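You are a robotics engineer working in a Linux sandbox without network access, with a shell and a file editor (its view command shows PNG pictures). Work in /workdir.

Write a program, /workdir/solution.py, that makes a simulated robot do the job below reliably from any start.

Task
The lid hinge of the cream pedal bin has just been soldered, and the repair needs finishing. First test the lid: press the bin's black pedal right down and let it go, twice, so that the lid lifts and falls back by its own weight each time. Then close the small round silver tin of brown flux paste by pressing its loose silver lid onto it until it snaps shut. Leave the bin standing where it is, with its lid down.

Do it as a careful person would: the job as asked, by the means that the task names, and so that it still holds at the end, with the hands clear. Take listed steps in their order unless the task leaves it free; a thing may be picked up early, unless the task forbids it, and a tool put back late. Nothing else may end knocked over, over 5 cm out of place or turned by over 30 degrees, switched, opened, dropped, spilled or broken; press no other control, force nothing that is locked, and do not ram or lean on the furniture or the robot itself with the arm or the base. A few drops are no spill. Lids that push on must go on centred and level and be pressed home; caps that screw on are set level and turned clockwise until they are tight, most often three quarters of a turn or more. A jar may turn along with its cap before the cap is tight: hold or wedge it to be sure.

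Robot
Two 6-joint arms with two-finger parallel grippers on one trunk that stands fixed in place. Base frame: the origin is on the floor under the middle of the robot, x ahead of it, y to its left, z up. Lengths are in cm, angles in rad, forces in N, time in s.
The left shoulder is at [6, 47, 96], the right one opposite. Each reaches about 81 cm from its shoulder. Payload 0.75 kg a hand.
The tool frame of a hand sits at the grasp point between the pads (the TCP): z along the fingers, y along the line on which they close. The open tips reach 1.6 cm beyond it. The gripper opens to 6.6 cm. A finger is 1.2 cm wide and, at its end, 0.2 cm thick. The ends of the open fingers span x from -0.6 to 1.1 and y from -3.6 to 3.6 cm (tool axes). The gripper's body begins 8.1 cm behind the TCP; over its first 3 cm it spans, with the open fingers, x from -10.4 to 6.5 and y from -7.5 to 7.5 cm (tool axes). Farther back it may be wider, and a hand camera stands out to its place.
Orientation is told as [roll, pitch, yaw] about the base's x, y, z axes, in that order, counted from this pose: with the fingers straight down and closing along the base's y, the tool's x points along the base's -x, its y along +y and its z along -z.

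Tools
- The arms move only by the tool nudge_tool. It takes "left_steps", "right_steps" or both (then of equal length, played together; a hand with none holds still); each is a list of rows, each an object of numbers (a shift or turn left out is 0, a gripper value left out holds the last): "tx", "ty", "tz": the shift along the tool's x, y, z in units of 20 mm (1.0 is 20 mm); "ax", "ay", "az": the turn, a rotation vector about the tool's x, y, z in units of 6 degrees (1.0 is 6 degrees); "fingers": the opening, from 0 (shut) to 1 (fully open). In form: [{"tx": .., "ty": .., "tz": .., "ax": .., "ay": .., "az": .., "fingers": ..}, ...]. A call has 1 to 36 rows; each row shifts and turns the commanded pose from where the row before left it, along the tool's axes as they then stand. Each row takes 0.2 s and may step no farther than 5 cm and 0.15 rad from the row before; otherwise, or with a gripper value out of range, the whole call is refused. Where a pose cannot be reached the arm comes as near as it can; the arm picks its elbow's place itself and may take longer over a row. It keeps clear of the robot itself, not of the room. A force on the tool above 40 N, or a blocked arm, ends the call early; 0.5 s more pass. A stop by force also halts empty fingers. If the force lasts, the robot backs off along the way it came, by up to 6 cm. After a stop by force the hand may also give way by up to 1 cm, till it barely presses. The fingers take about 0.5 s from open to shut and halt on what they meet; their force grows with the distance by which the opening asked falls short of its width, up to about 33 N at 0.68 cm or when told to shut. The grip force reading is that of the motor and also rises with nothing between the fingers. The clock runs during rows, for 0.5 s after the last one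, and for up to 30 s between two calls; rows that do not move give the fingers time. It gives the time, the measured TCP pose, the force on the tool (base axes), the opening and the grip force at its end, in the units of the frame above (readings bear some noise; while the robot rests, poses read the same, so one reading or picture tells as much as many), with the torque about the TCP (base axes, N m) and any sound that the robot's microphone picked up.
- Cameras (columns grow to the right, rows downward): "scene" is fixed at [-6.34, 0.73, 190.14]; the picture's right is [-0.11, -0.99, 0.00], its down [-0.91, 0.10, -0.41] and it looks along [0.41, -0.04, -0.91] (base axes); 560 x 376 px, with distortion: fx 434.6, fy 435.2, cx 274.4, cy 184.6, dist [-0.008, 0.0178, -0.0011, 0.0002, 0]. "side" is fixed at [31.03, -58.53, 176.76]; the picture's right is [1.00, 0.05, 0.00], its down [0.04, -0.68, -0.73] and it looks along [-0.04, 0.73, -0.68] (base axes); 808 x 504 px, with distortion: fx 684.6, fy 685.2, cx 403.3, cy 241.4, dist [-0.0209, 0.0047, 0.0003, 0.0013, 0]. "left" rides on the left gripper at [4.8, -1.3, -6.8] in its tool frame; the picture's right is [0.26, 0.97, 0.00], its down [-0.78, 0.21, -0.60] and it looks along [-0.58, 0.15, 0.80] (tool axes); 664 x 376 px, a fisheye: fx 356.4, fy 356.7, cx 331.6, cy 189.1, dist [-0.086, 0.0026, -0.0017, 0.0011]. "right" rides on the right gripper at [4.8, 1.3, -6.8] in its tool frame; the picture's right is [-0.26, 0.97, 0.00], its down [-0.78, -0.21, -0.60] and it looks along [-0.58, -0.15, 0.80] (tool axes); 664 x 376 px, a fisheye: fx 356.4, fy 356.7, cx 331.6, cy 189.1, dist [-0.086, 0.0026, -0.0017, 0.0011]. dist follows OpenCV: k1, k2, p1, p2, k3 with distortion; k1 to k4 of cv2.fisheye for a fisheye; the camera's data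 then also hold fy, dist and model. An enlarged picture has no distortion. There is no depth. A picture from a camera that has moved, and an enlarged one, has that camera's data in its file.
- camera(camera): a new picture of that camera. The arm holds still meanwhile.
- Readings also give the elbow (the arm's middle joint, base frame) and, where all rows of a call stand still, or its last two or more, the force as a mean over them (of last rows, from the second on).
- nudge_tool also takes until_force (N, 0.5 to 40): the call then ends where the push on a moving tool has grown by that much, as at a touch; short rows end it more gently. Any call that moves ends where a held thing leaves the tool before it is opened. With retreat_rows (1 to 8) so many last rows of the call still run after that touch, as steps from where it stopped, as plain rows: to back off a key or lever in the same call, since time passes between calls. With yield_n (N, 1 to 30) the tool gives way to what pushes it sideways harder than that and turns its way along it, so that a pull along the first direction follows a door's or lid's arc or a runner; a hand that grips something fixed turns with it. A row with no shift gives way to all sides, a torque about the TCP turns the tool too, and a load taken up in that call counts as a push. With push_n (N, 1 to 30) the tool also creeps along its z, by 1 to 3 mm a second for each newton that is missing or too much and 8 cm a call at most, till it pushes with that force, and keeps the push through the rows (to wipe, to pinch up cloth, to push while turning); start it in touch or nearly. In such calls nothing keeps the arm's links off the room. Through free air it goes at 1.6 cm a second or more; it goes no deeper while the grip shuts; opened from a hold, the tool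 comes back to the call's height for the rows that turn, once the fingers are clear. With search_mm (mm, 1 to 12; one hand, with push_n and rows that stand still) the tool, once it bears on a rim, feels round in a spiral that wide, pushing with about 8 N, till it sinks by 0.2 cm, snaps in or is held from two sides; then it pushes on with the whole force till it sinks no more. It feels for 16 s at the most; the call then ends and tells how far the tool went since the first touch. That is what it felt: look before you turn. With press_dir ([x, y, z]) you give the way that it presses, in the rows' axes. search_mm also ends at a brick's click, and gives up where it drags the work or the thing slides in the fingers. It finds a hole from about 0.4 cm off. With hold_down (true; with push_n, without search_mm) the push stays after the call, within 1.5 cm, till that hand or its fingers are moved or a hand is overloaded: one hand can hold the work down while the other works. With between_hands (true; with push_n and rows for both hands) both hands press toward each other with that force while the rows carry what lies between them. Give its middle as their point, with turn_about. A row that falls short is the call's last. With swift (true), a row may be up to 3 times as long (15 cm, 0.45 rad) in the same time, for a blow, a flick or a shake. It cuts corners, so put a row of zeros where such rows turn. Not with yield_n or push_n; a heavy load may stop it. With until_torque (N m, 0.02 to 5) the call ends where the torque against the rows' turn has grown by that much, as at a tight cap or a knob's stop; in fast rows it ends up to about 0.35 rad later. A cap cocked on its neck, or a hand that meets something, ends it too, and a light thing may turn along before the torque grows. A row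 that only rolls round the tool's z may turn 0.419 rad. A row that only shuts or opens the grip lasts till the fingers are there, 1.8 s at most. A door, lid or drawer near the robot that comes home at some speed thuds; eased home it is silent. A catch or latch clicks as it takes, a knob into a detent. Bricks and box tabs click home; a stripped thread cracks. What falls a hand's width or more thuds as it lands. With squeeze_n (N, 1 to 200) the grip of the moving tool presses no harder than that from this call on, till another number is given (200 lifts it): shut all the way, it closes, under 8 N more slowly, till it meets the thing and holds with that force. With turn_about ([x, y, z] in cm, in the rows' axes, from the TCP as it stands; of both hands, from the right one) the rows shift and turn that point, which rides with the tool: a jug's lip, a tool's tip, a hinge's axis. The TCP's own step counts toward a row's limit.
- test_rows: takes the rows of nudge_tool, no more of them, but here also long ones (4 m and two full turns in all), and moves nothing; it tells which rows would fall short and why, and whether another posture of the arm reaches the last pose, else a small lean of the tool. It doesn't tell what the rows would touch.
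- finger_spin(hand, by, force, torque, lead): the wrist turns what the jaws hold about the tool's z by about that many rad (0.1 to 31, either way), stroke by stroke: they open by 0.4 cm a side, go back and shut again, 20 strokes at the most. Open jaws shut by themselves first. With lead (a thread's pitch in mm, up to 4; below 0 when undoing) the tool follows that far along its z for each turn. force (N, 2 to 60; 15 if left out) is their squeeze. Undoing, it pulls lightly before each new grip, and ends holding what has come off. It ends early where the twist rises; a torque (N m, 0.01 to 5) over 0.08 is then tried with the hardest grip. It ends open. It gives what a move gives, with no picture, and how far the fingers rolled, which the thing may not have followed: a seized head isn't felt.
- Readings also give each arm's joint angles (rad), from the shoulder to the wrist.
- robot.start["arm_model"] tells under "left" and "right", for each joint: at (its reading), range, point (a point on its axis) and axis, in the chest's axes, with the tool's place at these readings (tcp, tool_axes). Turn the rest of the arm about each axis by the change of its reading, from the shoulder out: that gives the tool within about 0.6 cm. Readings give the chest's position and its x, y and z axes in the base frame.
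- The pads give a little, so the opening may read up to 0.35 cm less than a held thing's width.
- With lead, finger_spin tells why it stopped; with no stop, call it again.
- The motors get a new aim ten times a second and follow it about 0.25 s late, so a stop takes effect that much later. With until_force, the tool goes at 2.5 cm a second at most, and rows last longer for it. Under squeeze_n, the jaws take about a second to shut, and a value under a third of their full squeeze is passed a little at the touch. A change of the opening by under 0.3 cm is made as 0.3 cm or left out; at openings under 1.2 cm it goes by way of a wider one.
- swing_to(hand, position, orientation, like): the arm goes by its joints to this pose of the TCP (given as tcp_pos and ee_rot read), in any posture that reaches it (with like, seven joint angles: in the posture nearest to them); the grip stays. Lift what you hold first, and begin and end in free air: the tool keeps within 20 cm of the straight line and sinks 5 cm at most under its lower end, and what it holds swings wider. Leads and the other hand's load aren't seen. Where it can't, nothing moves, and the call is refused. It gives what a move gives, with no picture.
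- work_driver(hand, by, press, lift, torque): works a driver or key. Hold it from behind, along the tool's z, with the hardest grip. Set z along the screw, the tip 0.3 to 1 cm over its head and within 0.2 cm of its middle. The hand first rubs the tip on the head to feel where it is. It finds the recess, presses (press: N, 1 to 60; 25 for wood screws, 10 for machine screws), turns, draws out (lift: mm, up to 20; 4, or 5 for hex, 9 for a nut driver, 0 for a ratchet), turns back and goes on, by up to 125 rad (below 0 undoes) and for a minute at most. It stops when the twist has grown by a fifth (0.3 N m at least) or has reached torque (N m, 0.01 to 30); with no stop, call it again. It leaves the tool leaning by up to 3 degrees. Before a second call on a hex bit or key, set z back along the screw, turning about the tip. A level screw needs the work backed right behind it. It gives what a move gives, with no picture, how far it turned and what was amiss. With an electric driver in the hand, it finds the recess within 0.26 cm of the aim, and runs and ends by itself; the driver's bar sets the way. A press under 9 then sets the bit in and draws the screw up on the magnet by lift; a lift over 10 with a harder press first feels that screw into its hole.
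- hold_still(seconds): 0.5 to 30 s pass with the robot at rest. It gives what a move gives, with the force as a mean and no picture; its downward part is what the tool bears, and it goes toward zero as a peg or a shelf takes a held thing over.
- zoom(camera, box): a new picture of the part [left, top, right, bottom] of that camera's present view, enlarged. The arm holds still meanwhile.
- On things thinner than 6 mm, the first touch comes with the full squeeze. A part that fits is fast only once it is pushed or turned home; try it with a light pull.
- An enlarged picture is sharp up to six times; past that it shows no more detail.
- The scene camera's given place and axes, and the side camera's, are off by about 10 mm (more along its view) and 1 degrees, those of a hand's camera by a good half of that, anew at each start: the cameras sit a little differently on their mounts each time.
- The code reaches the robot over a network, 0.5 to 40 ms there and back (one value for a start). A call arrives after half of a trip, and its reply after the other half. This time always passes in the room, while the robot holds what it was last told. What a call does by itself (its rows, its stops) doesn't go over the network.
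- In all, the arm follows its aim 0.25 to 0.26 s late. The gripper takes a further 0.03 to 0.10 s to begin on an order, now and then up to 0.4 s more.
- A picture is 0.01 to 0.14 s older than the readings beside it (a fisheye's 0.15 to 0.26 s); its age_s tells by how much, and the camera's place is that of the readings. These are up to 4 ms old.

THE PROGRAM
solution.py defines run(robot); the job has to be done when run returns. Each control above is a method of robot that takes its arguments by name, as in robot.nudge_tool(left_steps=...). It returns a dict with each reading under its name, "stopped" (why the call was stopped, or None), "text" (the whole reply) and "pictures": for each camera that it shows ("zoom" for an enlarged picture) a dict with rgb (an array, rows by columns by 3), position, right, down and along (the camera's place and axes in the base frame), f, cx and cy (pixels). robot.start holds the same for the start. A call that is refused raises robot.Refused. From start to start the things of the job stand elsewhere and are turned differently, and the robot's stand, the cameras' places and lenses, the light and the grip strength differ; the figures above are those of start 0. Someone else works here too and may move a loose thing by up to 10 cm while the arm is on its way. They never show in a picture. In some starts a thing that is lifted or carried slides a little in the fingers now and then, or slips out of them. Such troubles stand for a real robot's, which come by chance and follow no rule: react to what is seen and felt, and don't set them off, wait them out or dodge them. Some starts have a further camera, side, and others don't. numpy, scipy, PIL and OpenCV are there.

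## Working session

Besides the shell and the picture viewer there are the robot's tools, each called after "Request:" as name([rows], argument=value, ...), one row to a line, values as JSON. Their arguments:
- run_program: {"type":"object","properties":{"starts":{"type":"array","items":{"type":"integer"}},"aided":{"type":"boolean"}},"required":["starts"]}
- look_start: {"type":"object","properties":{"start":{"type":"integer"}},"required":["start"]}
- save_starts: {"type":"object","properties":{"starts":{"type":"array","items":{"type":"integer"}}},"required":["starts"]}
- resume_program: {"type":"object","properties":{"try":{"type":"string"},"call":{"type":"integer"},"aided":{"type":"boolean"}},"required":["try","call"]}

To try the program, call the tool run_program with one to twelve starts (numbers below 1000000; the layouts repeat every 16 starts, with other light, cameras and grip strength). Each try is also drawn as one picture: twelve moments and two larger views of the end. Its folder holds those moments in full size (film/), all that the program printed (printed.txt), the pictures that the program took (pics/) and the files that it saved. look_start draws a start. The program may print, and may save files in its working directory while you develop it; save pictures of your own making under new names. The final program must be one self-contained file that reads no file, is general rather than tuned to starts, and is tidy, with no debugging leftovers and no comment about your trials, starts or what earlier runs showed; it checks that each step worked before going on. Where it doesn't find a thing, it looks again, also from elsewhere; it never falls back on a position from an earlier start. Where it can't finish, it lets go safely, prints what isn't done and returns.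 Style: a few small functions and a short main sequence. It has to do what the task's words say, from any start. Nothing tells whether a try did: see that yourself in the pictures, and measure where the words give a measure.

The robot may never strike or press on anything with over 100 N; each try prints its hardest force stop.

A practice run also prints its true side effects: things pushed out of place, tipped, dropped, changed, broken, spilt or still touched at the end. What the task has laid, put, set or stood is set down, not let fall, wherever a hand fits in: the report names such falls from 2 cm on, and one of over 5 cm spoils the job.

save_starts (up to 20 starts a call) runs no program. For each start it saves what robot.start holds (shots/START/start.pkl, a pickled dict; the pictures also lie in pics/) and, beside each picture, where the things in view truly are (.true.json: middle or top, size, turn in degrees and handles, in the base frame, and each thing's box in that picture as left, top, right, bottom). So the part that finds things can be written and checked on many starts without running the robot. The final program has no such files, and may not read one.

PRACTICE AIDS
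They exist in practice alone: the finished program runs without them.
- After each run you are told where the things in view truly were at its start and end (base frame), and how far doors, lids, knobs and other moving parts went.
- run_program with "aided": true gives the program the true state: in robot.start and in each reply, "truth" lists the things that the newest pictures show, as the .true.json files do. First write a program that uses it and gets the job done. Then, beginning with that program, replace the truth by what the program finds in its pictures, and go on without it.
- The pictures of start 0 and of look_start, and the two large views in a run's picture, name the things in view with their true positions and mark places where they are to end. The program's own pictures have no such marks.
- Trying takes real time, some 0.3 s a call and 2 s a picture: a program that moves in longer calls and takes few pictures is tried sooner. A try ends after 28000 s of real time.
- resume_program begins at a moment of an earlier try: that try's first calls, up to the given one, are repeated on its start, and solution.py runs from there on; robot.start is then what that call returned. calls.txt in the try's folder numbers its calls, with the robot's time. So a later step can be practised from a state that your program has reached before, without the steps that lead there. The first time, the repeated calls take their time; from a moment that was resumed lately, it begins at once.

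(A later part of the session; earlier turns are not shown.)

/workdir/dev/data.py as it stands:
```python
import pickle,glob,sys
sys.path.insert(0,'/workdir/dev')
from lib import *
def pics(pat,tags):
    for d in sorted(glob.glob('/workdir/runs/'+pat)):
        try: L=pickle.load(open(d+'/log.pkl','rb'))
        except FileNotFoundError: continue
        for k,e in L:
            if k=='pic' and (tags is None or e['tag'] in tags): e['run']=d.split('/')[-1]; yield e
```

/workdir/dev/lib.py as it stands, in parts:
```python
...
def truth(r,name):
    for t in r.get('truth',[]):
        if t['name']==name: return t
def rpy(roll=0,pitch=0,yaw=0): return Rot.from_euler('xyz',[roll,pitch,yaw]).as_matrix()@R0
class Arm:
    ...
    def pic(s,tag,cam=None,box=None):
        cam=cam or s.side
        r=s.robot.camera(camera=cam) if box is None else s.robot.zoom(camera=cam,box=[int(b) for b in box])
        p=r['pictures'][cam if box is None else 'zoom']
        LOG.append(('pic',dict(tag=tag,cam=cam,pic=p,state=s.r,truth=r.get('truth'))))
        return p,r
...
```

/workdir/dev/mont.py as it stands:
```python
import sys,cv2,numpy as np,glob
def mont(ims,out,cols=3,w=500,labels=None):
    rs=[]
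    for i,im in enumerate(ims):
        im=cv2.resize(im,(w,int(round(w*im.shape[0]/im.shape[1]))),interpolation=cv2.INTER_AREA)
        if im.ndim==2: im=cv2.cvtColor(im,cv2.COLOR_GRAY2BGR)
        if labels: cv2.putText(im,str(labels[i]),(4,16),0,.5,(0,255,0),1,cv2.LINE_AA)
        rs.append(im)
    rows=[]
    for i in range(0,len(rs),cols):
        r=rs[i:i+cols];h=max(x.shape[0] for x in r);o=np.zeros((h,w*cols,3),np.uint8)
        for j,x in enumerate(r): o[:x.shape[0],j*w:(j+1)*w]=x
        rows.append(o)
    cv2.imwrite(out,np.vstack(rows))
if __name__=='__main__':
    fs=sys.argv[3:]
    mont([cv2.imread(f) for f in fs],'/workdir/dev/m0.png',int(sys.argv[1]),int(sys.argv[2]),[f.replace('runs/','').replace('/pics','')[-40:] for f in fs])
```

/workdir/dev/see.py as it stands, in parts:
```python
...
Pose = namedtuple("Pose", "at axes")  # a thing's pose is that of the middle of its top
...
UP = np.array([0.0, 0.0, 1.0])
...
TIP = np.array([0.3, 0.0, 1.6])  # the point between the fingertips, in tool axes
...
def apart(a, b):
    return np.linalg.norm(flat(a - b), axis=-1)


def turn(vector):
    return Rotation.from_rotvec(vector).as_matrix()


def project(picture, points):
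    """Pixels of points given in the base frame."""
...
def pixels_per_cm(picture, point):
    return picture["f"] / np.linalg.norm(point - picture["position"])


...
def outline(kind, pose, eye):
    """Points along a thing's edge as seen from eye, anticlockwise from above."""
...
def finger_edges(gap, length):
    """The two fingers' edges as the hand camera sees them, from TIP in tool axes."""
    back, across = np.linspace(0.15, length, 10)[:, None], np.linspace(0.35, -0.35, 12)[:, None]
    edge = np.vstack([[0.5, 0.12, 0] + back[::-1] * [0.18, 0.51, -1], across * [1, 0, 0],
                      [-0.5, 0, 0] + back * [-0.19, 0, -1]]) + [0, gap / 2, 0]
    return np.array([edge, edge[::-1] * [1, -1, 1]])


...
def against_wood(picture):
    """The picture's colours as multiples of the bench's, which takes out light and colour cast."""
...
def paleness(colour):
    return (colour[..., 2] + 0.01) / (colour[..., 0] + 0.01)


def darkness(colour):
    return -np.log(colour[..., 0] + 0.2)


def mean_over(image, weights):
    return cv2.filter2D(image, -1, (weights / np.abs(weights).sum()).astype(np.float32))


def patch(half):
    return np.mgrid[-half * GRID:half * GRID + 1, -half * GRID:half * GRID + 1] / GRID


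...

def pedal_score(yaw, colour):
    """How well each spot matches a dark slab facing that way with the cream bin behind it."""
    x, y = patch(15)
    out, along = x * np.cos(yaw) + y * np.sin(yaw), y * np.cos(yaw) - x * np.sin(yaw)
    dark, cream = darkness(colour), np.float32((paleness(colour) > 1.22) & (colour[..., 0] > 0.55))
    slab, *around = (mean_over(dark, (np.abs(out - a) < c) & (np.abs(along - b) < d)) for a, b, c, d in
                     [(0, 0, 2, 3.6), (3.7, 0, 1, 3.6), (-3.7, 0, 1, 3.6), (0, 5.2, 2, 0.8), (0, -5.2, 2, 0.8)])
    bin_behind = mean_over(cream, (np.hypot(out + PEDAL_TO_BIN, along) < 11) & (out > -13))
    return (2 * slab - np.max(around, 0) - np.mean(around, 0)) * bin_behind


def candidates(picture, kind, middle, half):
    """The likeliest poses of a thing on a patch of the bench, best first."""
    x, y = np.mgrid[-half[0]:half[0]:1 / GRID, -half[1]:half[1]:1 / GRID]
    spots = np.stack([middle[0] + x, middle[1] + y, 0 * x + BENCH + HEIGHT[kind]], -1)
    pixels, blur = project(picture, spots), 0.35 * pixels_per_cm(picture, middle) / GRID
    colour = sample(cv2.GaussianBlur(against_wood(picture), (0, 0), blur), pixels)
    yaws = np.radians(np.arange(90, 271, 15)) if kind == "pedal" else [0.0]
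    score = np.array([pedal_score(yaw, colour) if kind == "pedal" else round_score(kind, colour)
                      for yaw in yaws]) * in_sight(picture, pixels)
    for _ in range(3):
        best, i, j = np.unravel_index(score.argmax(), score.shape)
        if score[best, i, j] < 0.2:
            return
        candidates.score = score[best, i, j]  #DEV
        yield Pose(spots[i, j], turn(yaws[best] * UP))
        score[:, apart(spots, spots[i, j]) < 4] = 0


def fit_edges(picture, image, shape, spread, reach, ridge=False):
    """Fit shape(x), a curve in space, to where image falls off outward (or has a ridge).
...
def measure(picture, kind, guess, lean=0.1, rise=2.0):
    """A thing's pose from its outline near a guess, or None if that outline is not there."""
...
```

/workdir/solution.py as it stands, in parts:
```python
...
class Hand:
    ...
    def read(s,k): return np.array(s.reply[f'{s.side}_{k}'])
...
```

```bash
cd /workdir && python3 - <<'EOF'
import re
s=open('dev/see.py').read()
a=s.index('def pedal_score');b=s.index('def candidates')
s=s[:a]+'''def pedal_score(yaw, colour):
    """How well each spot matches an all-dark slab that faces that way from the cream bin."""
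    def strip(ahead, aside, deep, wide):
        x, y = patch(9)
        out, along = x * np.cos(yaw) + y * np.sin(yaw), y * np.cos(yaw) - x * np.sin(yaw)
        return np.uint8((np.abs(out - ahead) < deep) & (np.abs(np.abs(along) - aside) < wide))

    dark = cv2.GaussianBlur(darkness(colour), (0, 0), 1)
    grey = np.clip((paleness(colour) - 1.1) / 0.2, 0, 1)
    slab = cv2.erode(dark, strip(0, 0, 1.6, 3.8))
    around = np.max([mean_over(dark, strip(*at)) for at in [(4.5, 0, 1, 4), (-3.7, 0, 1, 3), (1, 6, 1.5, 0.8)]], 0)
    return (slab - around) * mean_over(grey, strip(0, 0, 1.6, 3.8)) * mean_over(grey, strip(-6, 0, 3, 3))


'''+s[b:]
s=s.replace("if score[best, i, j] < 0.2:","if score[best, i, j] < 0.05:")
open('dev/see.py','w').write(s)
EOF
cat > dev/t3.py <<'EOF'
import sys,time; sys.path.insert(0,'dev')
import glob,pickle,json,numpy as np,see
np.set_printoptions(precision=2,suppress=True,linewidth=200)
N={'lid':'flux tin lid','tin':'flux tin','pedal':'pedal'}
S={}
t0=time.time()
for p in sorted(glob.glob('shots/*/start.pkl')):
    d=pickle.load(open(p,'rb')); th={}
    for f in glob.glob(p[:-9]+'pics/*.true.json'):
        for t in json.load(open(f))['things']: th[t['name']]=t
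    for cam in('scene','side'):
        if cam not in d['pictures']: continue
        for k in sys.argv[1:]:
            c=[]
            for q in see.candidates(d['pictures'][cam],k,see.WORK_MIDDLE,see.WORK_HALF):
                see.measure(d['pictures'][cam],k,q,.02,.1)
                c.append((see.apart(q.at,np.array(th[N[k]]['centre'])),see.candidates.score,see.measure.last[1]))
            rank=next((i for i,x in enumerate(c) if x[0]<(6 if cam=='scene' else 8)),9)
            S.setdefault((cam,k),[]).append((p.split('/')[1],rank,c[rank] if rank<9 else (np.nan,)*3,max([x[1] for i,x in enumerate(c) if i!=rank]+[0]),max([x[2] for i,x in enumerate(c) if i!=rank]+[0])))
for k,v in S.items():
    print(k,len(v),'not first:',[(a,b) for a,b,*_ in v if b],'\n err',np.nanpercentile([x[2][0] for x in v],[50,90,100]),'score',np.nanpercentile([x[2][1] for x in v],[0,10,50]),'false',np.percentile([x[3] for x in v],[50,90,100]),'share',np.nanpercentile([x[2][2] for x in v],[0,10,50]),'false',np.percentile([x[4] for x in v],[50,90,100]))
print(time.time()-t0)
EOF
python3 dev/t3.py pedal
```

```text
('scene', 'pedal') 39 not first: [('18', 9), ('21', 1), ('5', 1)] 
 err [1.42 3.23 4.23] score [0.14 0.3  0.48] false [0.13 0.32 0.49] share [0.37 0.46 0.58] false [0.5  0.67 0.78]
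('side', 'pedal') 39 not first: [('14', 9), ('15', 1), ('17', 9), ('30', 1), ('31', 9), ('34', 1), ('4', 1), ('5', 9)] 
 err [1.18 2.58 4.91] score [0.08 0.16 0.41] false [0.17 0.33 0.49] share [0.46 0.5  0.62] false [0.49 0.76 0.84]
98.53756594657898
```

```bash
cd /workdir && cat > dev/t4.py <<'EOF'
import sys,time; sys.path.insert(0,'dev')
import glob,pickle,json,numpy as np,see,cv2
from mont import mont
ims=[];L=sys.argv[1:]
for a in L:
    s,cam=a.split(':')
    d=pickle.load(open(f'shots/{s}/start.pkl','rb'));p=d['pictures'][cam];K=3;im=cv2.resize(p['rgb'][...,::-1],None,fx=K,fy=K,interpolation=cv2.INTER_CUBIC)
    th={}
    for f in glob.glob(f'shots/{s}/pics/*.true.json'):
        for t in json.load(open(f))['things']: th[t['name']]=t
    for i,q in enumerate(see.candidates(p,'pedal',see.WORK_MIDDLE,see.WORK_HALF)):
        see.measure(p,'pedal',q,.02,.1)
        cv2.polylines(im,[np.int32(K*see.project(p,see.outline('pedal',q,p['position']))+1)],True,(0,0,255) if i==0 else (255,0,0),1)
        if i==0: cv2.polylines(im,[np.int32(K*see.project(p,see.outline('pedal',see.measure.last[0],p['position']))+1)],True,(0,255,0),1)
    c=K*see.project(p,np.array(th['pedal']['centre']))
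    ims.append(cv2.getRectSubPix(im,(600,500),tuple(map(float,c))))
mont(ims,'dev/m0.png',4,450,L)
EOF
python3 dev/t4.py 18:scene 21:scene 5:scene 0:scene 14:side 15:side 17:side 30:side 31:side 34:side 4:side 1:side
```

```text
(no output)
```

View /workdir/dev/m0.png

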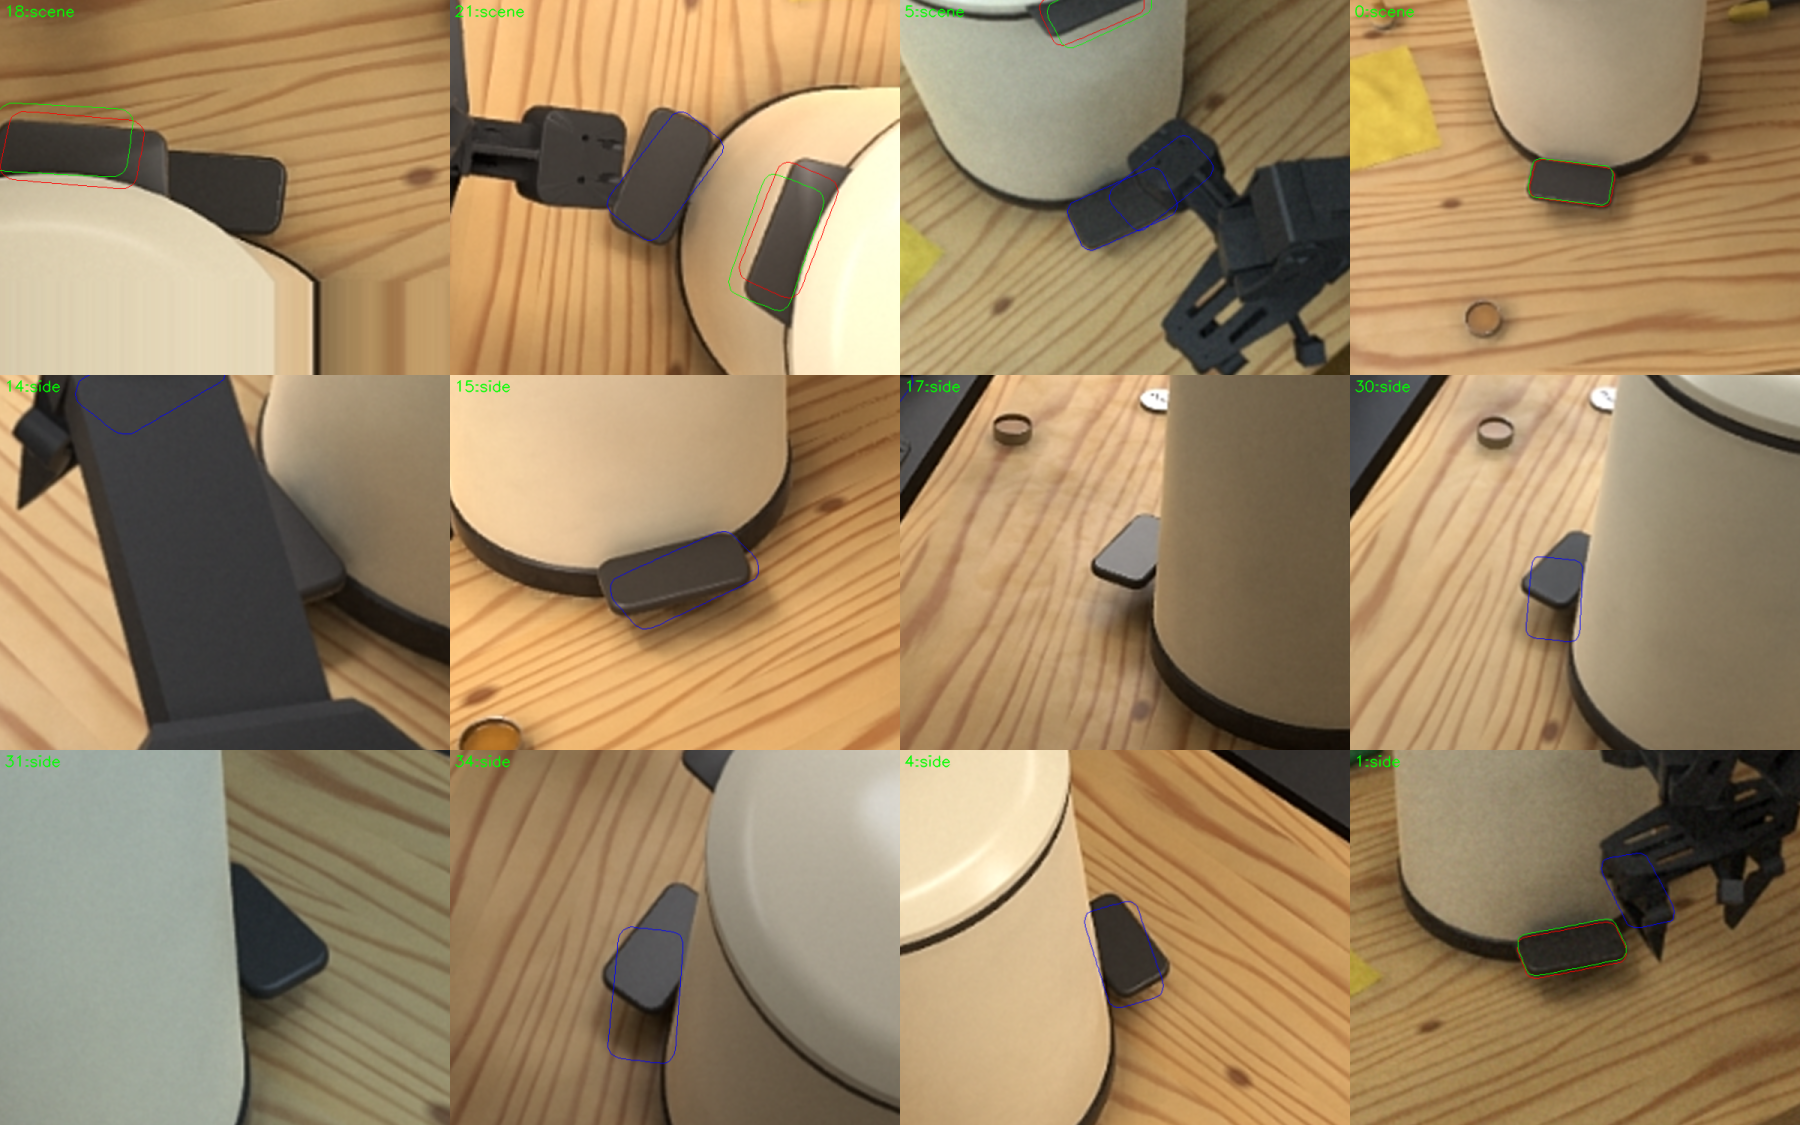

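```bash
cd /workdir && cat > dev/t8.py <<'EOF'
import sys; sys.path.insert(0,'dev')
from data import pics,truth,rpy; from mont import mont
import see
from see import *
def hand(e):
    R=rpy(*e['state'][e['cam']+'_ee_rot']); return Pose(np.array(e['state'][e['cam']+'_tcp_pos'])+R@TIP,R)
def mount(e):
    h=hand(e);pic=e['pic'];edges=finger_edges(6.6,1.5);out=[]
    for st in(0,-1,1):
        st=np.array([st,0,0])
        x,q=fit_edges(pic,darkness(against_wood(pic)),lambda x:h.at+(edges@turn(x[3:]).T-st-x[:3])@h.axes.T,np.array([1,1,1,.01,.01,.01]),1.)
        out.append((q,st+x[:3]))
    return max(out,key=lambda o:o[0])
def hide(pic,pts):
    c=pic.setdefault('clear',np.ones(pic['rgb'].shape[:2],np.float32))
    hull=cv2.convexHull(np.int32(project(pic,pts)))
    cv2.fillConvexPoly(c,hull,0);cv2.polylines(c,[hull],True,0,int(0.25*pixels_per_cm(pic,pts[len(pts)//2])))
ims=[];lab=[]
for s in(1,2,3,5,6,9,11,14):
    m=mount(next(pics(f'006_start{s}',['flux tin'])))[1]
    for k,e in enumerate(pics(f'006_start{s}',['held'])):
        h=hand(e);pic=dict(e['pic']); pic['position']=pic['position']+h.axes@m
        tl,tt=(np.array((truth(e,n) or truth(e['state'],n))['centre']) for n in('flux tin lid','flux tin'))
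        measure(pic,'lid',Pose(h.at+.6*UP,np.eye(3)));lid,ql=measure.last
        for f in finger_edges(4.2,4): hide(pic,h.at+f@h.axes.T)
        o=outline('lid',lid,None);o=lid.at+(o-lid.at)*1.04;hide(pic,np.vstack([o,o-.7*lid.axes[:,2]]))
        g=lid.at+tt-tl+[0,0,.4]+[.3,-.3,0]
        measure(pic,'tin',Pose(g,lid.axes),.02,.3);tin,qt=measure.last
        d=(tin.at-lid.at)@lid.axes
        print(s,k,f'{ql:.2f} {qt:.2f}','lid',(lid.at-h.at),np.degrees(lid.axes[:2,2]).round(1),'d',d,'err',d-(tt-tl+[0,0,.4]),np.degrees(tin.axes[:2,2]).round(1))
        if k%2==0 and s in(1,3,6,9):
            im=(pic['rgb'][...,::-1]*(.6+.4*pic['clear'][...,None])).astype(np.uint8).copy()
            for kind,p in(('lid',lid),('tin',tin)): cv2.polylines(im,[np.int32(project(pic,outline(kind,p,None)))],True,(0,255,0))
            ims.append(im[:330,130:530]);lab.append((s,k))
mont(ims,'dev/m0.png',6,330,lab)
EOF
python3 dev/t8.py
```

```text
1 0 1.00 1.00 lid [-0.34  0.    0.72] [1.  0.6] d [ 6.32  0.38 -2.33] err [-0.08  0.28 -0.13] [1.6 0.8]
1 1 0.97 1.00 lid [-0.34  0.02  0.75] [1.6 0.7] d [ 6.42  0.43 -2.3 ] err [-0.08  0.33 -0.1 ] [2.1 1.2]
1 2 0.99 1.00 lid [-0.33  0.03  0.74] [1.8 0.3] d [-0.66  0.02 -2.17] err [ 0.04 -0.18  0.03] [1.9 0.3]
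1 3 1.00 1.00 lid [-0.3   0.04  0.75] [2.3 0.2] d [-0.69  0.03 -2.09] err [ 0.01 -0.17  0.11] [2.4 0.3]
1 4 1.00 0.00 lid [-0.34 -0.01  0.79] [ 2.6 -0.5] d [ 0.46 -0.31 -1.38] err [ 0.36 -0.31  0.02] [ 2.6 -0.5]
1 5 0.99 0.00 lid [-0.35  0.01  0.8 ] [ 3.2 -0.8] d [ 0.48 -0.32 -1.37] err [ 0.38 -0.32  0.03] [ 3.2 -0.8]
2 0 0.99 1.00 lid [-0.2   0.    0.64] [1.5 1.2] d [ 6.4   0.02 -2.26] err [-0.2   0.02 -0.06] [2.  0.6]
2 1 0.98 1.00 lid [-0.22 -0.    0.69] [2.4 0.5] d [ 6.47  0.02 -2.22] err [-0.13  0.02 -0.02] [2.4 0.6]
2 2 1.00 1.00 lid [-0.17  0.    0.64] [2.2 0.8] d [-0.76  0.06 -2.28] err [ 0.04 -0.04 -0.08] [2.2 0.8]
2 3 0.98 0.98 lid [-0.16 -0.    0.67] [2.8 0.4] d [-0.77  0.04 -2.21] err [ 0.03 -0.06 -0.01] [2.8 0.4]
2 4 1.00 0.00 lid [-0.21 -0.02  0.65] [ 2.6 -0.2] d [ 0.36 -0.31 -1.38] err [ 0.36 -0.31  0.02] [ 2.6 -0.2]
2 5 0.98 0.00 lid [-0.2  -0.02  0.68] [ 3.1 -0.5] d [ 0.37 -0.31 -1.38] err [ 0.37 -0.31  0.02] [ 3.1 -0.5]
3 0 0.99 1.00 lid [-0.07  0.05  0.72] [-2.3  0.2] d [ 6.3  -0.35 -2.96] err [-0.2  -0.45 -0.46] [-2.  -0.2]
3 1 1.00 1.00 lid [-0.09  0.05  0.78] [-1.4 -0. ] d [ 6.46 -0.2  -2.84] err [-0.04 -0.3  -0.34] [-1.6  0.1]
3 2 0.99 1.00 lid [-0.04  0.02  0.73] [-1.6 -0.5] d [-0.84  0.1  -1.92] err [-0.04 -0.    0.18] [-1.5 -0.6]
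3 3 1.00 1.00 lid [-0.05  0.02  0.79] [-0.6 -0.8] d [-0.79  0.09 -1.98] err [ 0.01 -0.01  0.12] [-0.6 -0.9]
3 4 1.00 0.00 lid [-0.05  0.02  0.75] [-0.6 -0.5] d [ 0.29 -0.31 -1.6 ] err [ 0.29 -0.31 -0.  ] [-0.6 -0.5]
3 5 1.00 0.00 lid [-0.05  0.03  0.8 ] [ 0.1 -0.9] d [ 0.3  -0.32 -1.59] err [ 0.3  -0.32  0.01] [ 0.1 -0.9]
5 0 1.00 1.00 lid [-0.3   0.06  0.6 ] [0.4 3.4] d [ 6.17  0.41 -2.47] err [-0.13  0.31 -0.07] [1.4 3. ]
5 1 0.96 1.00 lid [-0.31  0.06  0.65] [1.2 3.4] d [ 6.25  0.44 -2.43] err [-0.05  0.34 -0.03] [1.6 3.2]
5 2 1.00 1.00 lid [-0.27  0.05  0.6 ] [1.  3.7] d [-0.67  0.02 -2.32] err [ 0.13 -0.18 -0.02] [0.9 3.7]
5 3 1.00 1.00 lid [-0.28  0.05  0.64] [2.1 3.3] d [-0.67  0.03 -2.26] err [ 0.13 -0.17  0.04] [2.2 3.2]
5 4 0.99 0.00 lid [-0.31  0.05  0.66] [1.7 2.4] d [ 0.44 -0.15 -1.19] err [ 0.34 -0.25  0.01] [1.7 2.4]
5 5 0.98 0.00 lid [-0.31  0.06  0.7 ] [2.4 2.1] d [ 0.45 -0.16 -1.19] err [ 0.35 -0.26  0.01] [2.4 2.1]
6 0 1.00 1.00 lid [-0.29 -0.    0.5 ] [-0.7 -2. ] d [ 6.31  0.33 -2.79] err [ 0.01  0.03 -0.09] [-0.7 -2.5]
6 1 0.99 1.00 lid [-0.29  0.01  0.53] [ 0.4 -2. ] d [ 6.38  0.35 -2.7 ] err [ 0.08  0.05 -0.  ] [-0.3 -2.3]
6 2 1.00 1.00 lid [-0.24  0.02  0.56] [-0.  -2.4] d [-0.84 -0.19 -1.72] err [ 0.06 -0.09  0.18] [ 0.  -2.4]
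6 3 0.99 1.00 lid [-0.23  0.04  0.58] [ 0.8 -2.6] d [-0.83 -0.19 -1.72] err [ 0.07 -0.09  0.18] [ 0.9 -2.6]
6 4 1.00 0.00 lid [-0.25  0.02  0.55] [ 0.  -2.7] d [ 0.4  -0.47 -1.48] err [ 0.3  -0.37  0.02] [ 0.  -2.7]
6 5 1.00 0.00 lid [-0.25  0.02  0.58] [ 0.9 -2.7] d [ 0.42 -0.47 -1.47] err [ 0.32 -0.37  0.03] [ 0.9 -2.7]
9 0 1.00 1.00 lid [-0.11  0.04  0.52] [-0.5  5.7] d [ 6.22  0.59 -2.45] err [-0.28  0.69 -0.15] [1.3 5.2]
9 1 0.92 1.00 lid [-0.13  0.04  0.58] [0.7 5.4] d [ 6.35  0.61 -2.38] err [-0.15  0.71 -0.08] [1.6 5.2]
9 2 1.00 1.00 lid [-0.05  0.08  0.56] [0.7 5.9] d [-0.81  0.01 -2.1 ] err [ 0.09  0.01 -0.  ] [0.6 5.8]
9 3 0.94 1.00 lid [-0.04  0.07  0.61] [1.5 5.5] d [-0.8  -0.01 -2.04] err [ 0.1  -0.01  0.06] [1.7 5.5]
9 4 0.99 0.00 lid [-0.08  0.06  0.57] [0.7 5.4] d [ 0.32 -0.25 -1.63] err [ 0.32 -0.15 -0.03] [0.7 5.4]
9 5 0.92 0.00 lid [-0.09  0.07  0.64] [1.9 5. ] d [ 0.35 -0.26 -1.62] err [ 0.35 -0.16 -0.02] [1.9 5. ]
11 0 1.00 1.00 lid [-0.17  0.05  0.63] [ 5.3 -0.1] d [ 6.4   0.22 -2.25] err [-0.1   0.02  0.05] [ 5.4 -0.9]
11 1 0.99 1.00 lid [-0.16  0.07  0.65] [ 5.8 -0.1] d [ 6.47  0.17 -2.25] err [-0.03 -0.03  0.05] [ 5.7 -0.5]
11 2 1.00 0.00 lid [-0.17  0.04  0.61] [6. 0.] d [ 0.3  -0.56 -2.18] err [ 1.2  -0.56  0.02] [ 6. -0.]
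11 3 0.99 0.97 lid [-0.16  0.05  0.63] [ 6.7 -0.2] d [-0.8   0.09 -2.15] err [0.1  0.09 0.05] [ 6.7 -0.3]
11 4 0.99 0.00 lid [-0.17  0.04  0.6 ] [ 6.2 -0.9] d [ 0.36 -0.32 -1.46] err [ 0.46 -0.32  0.04] [ 6.2 -0.9]
11 5 0.99 0.00 lid [-0.16  0.06  0.63] [ 6.6 -1. ] d [ 0.47 -0.33 -1.45] err [ 0.47 -0.33  0.05] [ 6.6 -1. ]
14 0 0.99 1.00 lid [-0.33  0.05  0.61] [-1.2  2.3] d [ 6.38 -0.28 -2.23] err [-0.12 -0.28 -0.03] [-0.9  2.4]
14 1 0.97 1.00 lid [-0.35  0.03  0.66] [-0.5  1.9] d [ 6.45 -0.36 -2.21] err [-0.05 -0.36 -0.01] [-0.3  2.9]
14 2 0.99 1.00 lid [-0.28  0.08  0.59] [-0.3  2.7] d [-0.72  0.16 -2.37] err [-0.02  0.06 -0.07] [-0.3  2.7]
14 3 0.97 1.00 lid [-0.3   0.07  0.66] [0.8 1.9] d [-0.64  0.11 -2.39] err [ 0.06  0.01 -0.09] [0.8 1.9]
14 4 1.00 0.00 lid [-0.31  0.06  0.62] [-0.4  1.6] d [ 0.29 -0.26 -1.61] err [ 0.29 -0.26 -0.01] [-0.4  1.6]
14 5 0.96 0.00 lid [-0.34  0.05  0.71] [0.9 0.9] d [ 0.32 -0.28 -1.6 ] err [ 0.32 -0.28  0.  ] [0.9 0.9]
```

View /workdir/dev/m0.png

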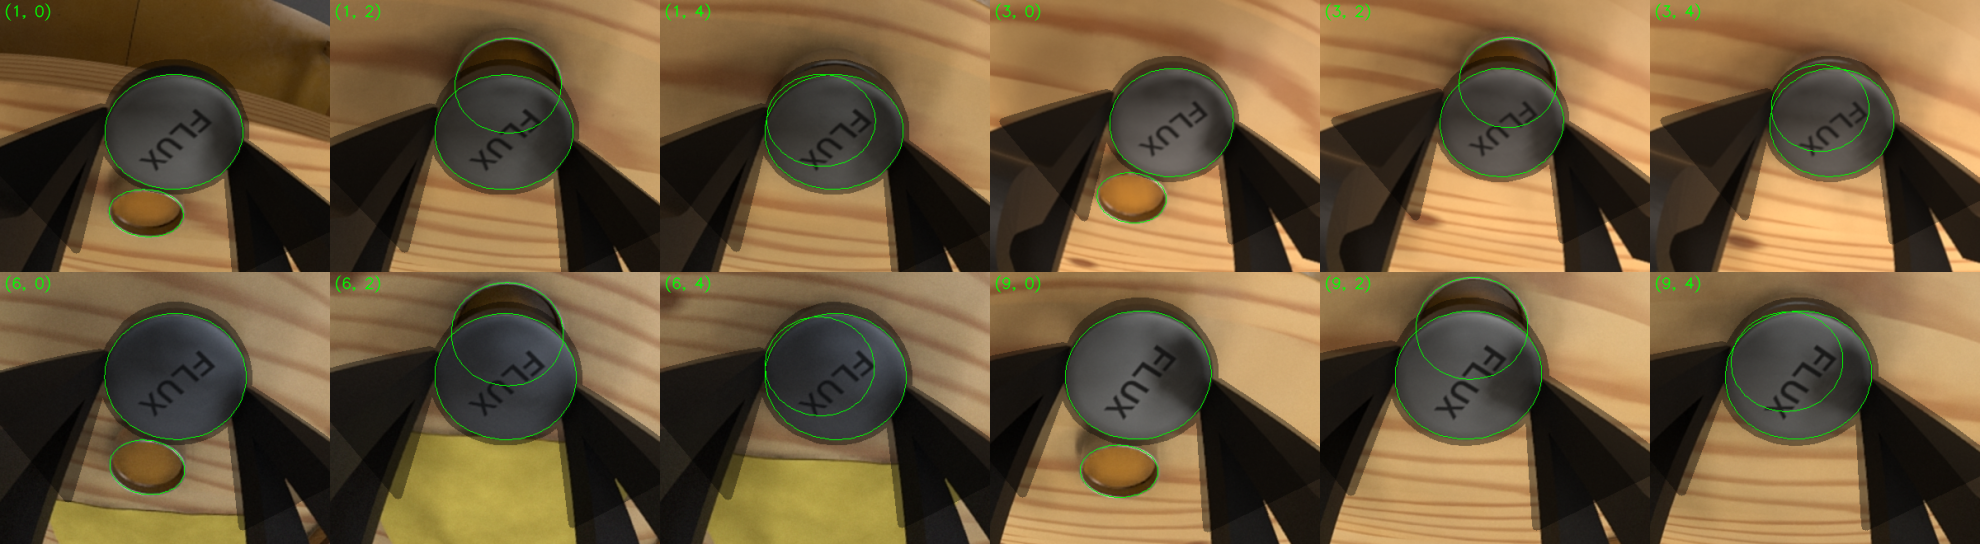

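```bash
cd /workdir && python3 - <<'EOF'
import glob,pickle,json,numpy as np
np.set_printoptions(precision=1,suppress=True,linewidth=200)
for s in range(16):
    th={}
    for f in glob.glob(f'shots/{s}/pics/*.true.json'):
        for t in json.load(open(f))['things']: th[t['name']]=t
    d=pickle.load(open(f'shots/{s}/start.pkl','rb'))
    if s==0:
        for k,t in th.items(): print(t)
        m=d['arm_model']['left'];print({k:m[k] for k in('range','point','tcp')})
    p,t,l=(np.array(th[k]['centre'][:2]) for k in('pedal','flux tin','flux tin lid'))
    a=np.array(th['pedal']['axis']);b=p+15*np.array([-a[1],a[0]])
    n=np.linalg.norm
    print(s,'ped',p,'tin',t,'lid',l,'reach %.0f %.0f'%(n(t-[6,47]),n(l-[6,47])),'bin %.0f'%(n(t-b)-12.5),'ped %.0f'%n(t-p),np.array(d['left_tcp_pos']),np.array(d['right_tcp_pos']))
EOF
```

```text
{'name': 'pedal', 'centre': [45.5, 1.9, 94.0], 'handles': [[45.2, 2.0, 94.5]], 'moves': 'turns', 'axis': [-0.26, -0.97, 0.0], 'pivot': [69.2, -4.5, 93.7], 'now': -0.0, 'shut_open': [0.0, 6.0], 'box': [-27, 72, 17, 139]}
{'name': 'flux tin', 'centre': [32.0, 12.7, 90.8], 'size': [3.8, 3.8, 1.5], 'yaw': -109.0, 'tilt': 0, 'foot_top_z': [90.1, 91.6], 'box': [18, -46, 75, 23]}
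{'name': 'flux tin lid', 'centre': [41.0, 33.0, 90.4], 'size': [4.4, 4.3, 0.7], 'yaw': -90.0, 'tilt': 0, 'foot_top_z': [90.1, 90.8], 'box': [182, 46, 236, 95]}
{'name': 'white jig wire', 'centre': [59.9, 41.3, 92.0], 'handles': [[59.0, 41.3, 92.0]], 'moves': 'turns', 'axis': [0.0, 0.0, 1.0], 'pivot': [63.4, 40.7, 92.0], 'now': 12.0, 'shut_open': [-8.0, 22.0], 'box': [266, 247, 301, 277]}
{'name': 'potentiometer wiring jig', 'centre': [61.5, 45.0, 91.6], 'size': [11.0, 7.0, 3.1], 'yaw': -81.0, 'tilt': 0, 'foot_top_z': [90.1, 93.2], 'box': [256, 237, 360, 290]}
{'name': 'loose guitar neck', 'centre': [52.4, 66.5, 91.2], 'size': [58.0, 6.2, 2.3], 'yaw': -89.0, 'tilt': 0, 'foot_top_z': [90.1, 92.4], 'box': [243, 172, 629, 281]}
{'name': 'yellow polishing cloth', 'centre': [60.3, 25.7, 90.2], 'corners': [[69.0, 20.3, 90.4], [66.3, 34.9, 90.3], [51.3, 31.6, 90.2], [54.2, 16.5, 90.3]], 'top_z': 90.8, 'own_corners': [[51.3, 31.6, 90.2], [54.2, 16.5, 90.3], [69.0, 20.3, 90.4], [66.3, 34.9, 90.3]], 'lies_open': 0.97, 'box': [149, 172, 223, 276]}
{'name': 'spare machine head', 'centre': [70.7, 50.3, 91.7], 'size': [4.1, 1.8, 3.2], 'yaw': 50.0, 'tilt': 0, 'foot_top_z': [90.1, 93.3], 'box': [322, 299, 348, 325]}
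{'name': 'red pliers handle', 'centre': [74.1, 44.5, 90.5], 'moves': 'turns', 'axis': [0.0, 0.0, -1.0], 'pivot': [75.4, 47.4, 90.5], 'now': -0.0, 'shut_open': [0.0, 32.0], 'box': [250, 304, 335, 330]}
{'name': 'red pliers', 'centre': [75.7, 45.0, 90.5], 'size': [14.0, 2.9, 1.0], 'yaw': -98.0, 'tilt': 0, 'foot_top_z': [90.0, 91.0], 'box': [244, 313, 339, 330]}
{'range': [[-3.05433, 3.05433], [-1.81514, 1.22173], [0.0, 0.0], [0.03491, 3.10669], [-3.05433, 3.05433], [-1.8326, 2.19911], [-3.05433, 3.05433]], 'point': [[6.0, 47.0, -4.8], [6.0, 47.0, 0.0], [6.0, 47.0, 0.0], [6.43, 46.92, 30.58], [25.97, 43.42, 32.99], [35.74, 41.67, 34.19], [35.64, 41.71, 23.71]], 'tcp': [35.56, 41.75, 14.22]}
0 ped [45.5  1.9] tin [32.  12.7] lid [41. 33.] reach 43 38 bin 19 ped 17 [ 35.5  41.8 110.2] [ 30.1 -47.  115.8]
1 ped [45.5 -3.1] tin [28.4 17.5] lid [41. 28.] reach 37 40 bin 28 ped 27 [ 31.2  35.2 110.2] [ 28.8  -3.7 110. ]
2 ped [45.5 -8.1] tin [35.4 12.5] lid [41. 23.] reach 45 42 bin 22 ped 23 [ 33.8  24.7 110.2] [ 30.1 -47.  115.8]
3 ped [50.6 -8.4] tin [41.8  7.8] lid [46. 23.] reach 53 47 bin 18 ped 18 [ 34.3  24.  110.2] [ 36.5 -67.2 108.8]
4 ped [45.5 -3.1] tin [29.2 17. ] lid [41. 28.] reach 38 40 bin 27 ped 26 [ 37.2  40.9 110.2] [ 30.  -47.  115.8]
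5 ped [45.5 -8.1] tin [34.6 13.7] lid [41. 23.] reach 44 42 bin 24 ped 24 [ 27.3  22.6 116. ] [ 28.2  -6.9 110. ]
6 ped [45.5  1.9] tin [47.7 23.2] lid [41. 33.] reach 48 38 bin 16 ped 21 [ 30.   34.  117.5] [ 30.1 -47.  115.8]
7 ped [45.5 -3.1] tin [46.1 16.8] lid [41. 28.] reach 50 40 bin 15 ped 20 [ 33.6  24.9 110.2] [ 30.1 -47.  115.8]
8 ped [50.5 -3.1] tin [39.  17.4] lid [46. 28.] reach 44 44 bin 23 ped 24 [ 29.9  29.3 117.1] [ 30.  -47.  115.8]
9 ped [50.5 -3.1] tin [38.5 21.4] lid [46. 28.] reach 41 44 bin 26 ped 27 [ 39.2  38.3 110.2] [ 30.1 -47.  115.8]
10 ped [45.5  1.9] tin [46.  26.5] lid [41. 33.] reach 45 38 bin 19 ped 25 [ 35.5  47.6 110.3] [ 30.  -47.  115.8]
11 ped [45.5 -3.1] tin [46.4 17.1] lid [41. 28.] reach 50 40 bin 15 ped 20 [ 39.5  33.6 110.2] [ 30.  -47.  115.8]
12 ped [45.8 -4.1] tin [34.3 20.7] lid [41. 28.] reach 39 40 bin 26 ped 27 [ 40.1  43.5 110.2] [ 39.9 -60.8 108.9]
13 ped [45.5 -3.1] tin [31.4 20.2] lid [41. 28.] reach 37 40 bin 27 ped 27 [ 30.7  28.5 115.7] [ 30.1 -47.  115.8]
14 ped [45.5 -8.1] tin [31.7 11.9] lid [41. 23.] reach 44 42 bin 25 ped 24 [ 32.2  26.8 112.7] [ 28.3  -6.4 110.1]
15 ped [45.5  1.9] tin [41.6 17.2] lid [41. 33.] reach 46 38 bin 14 ped 16 [ 31.3  27.8 110.2] [ 30.  -47.  115.8]
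```

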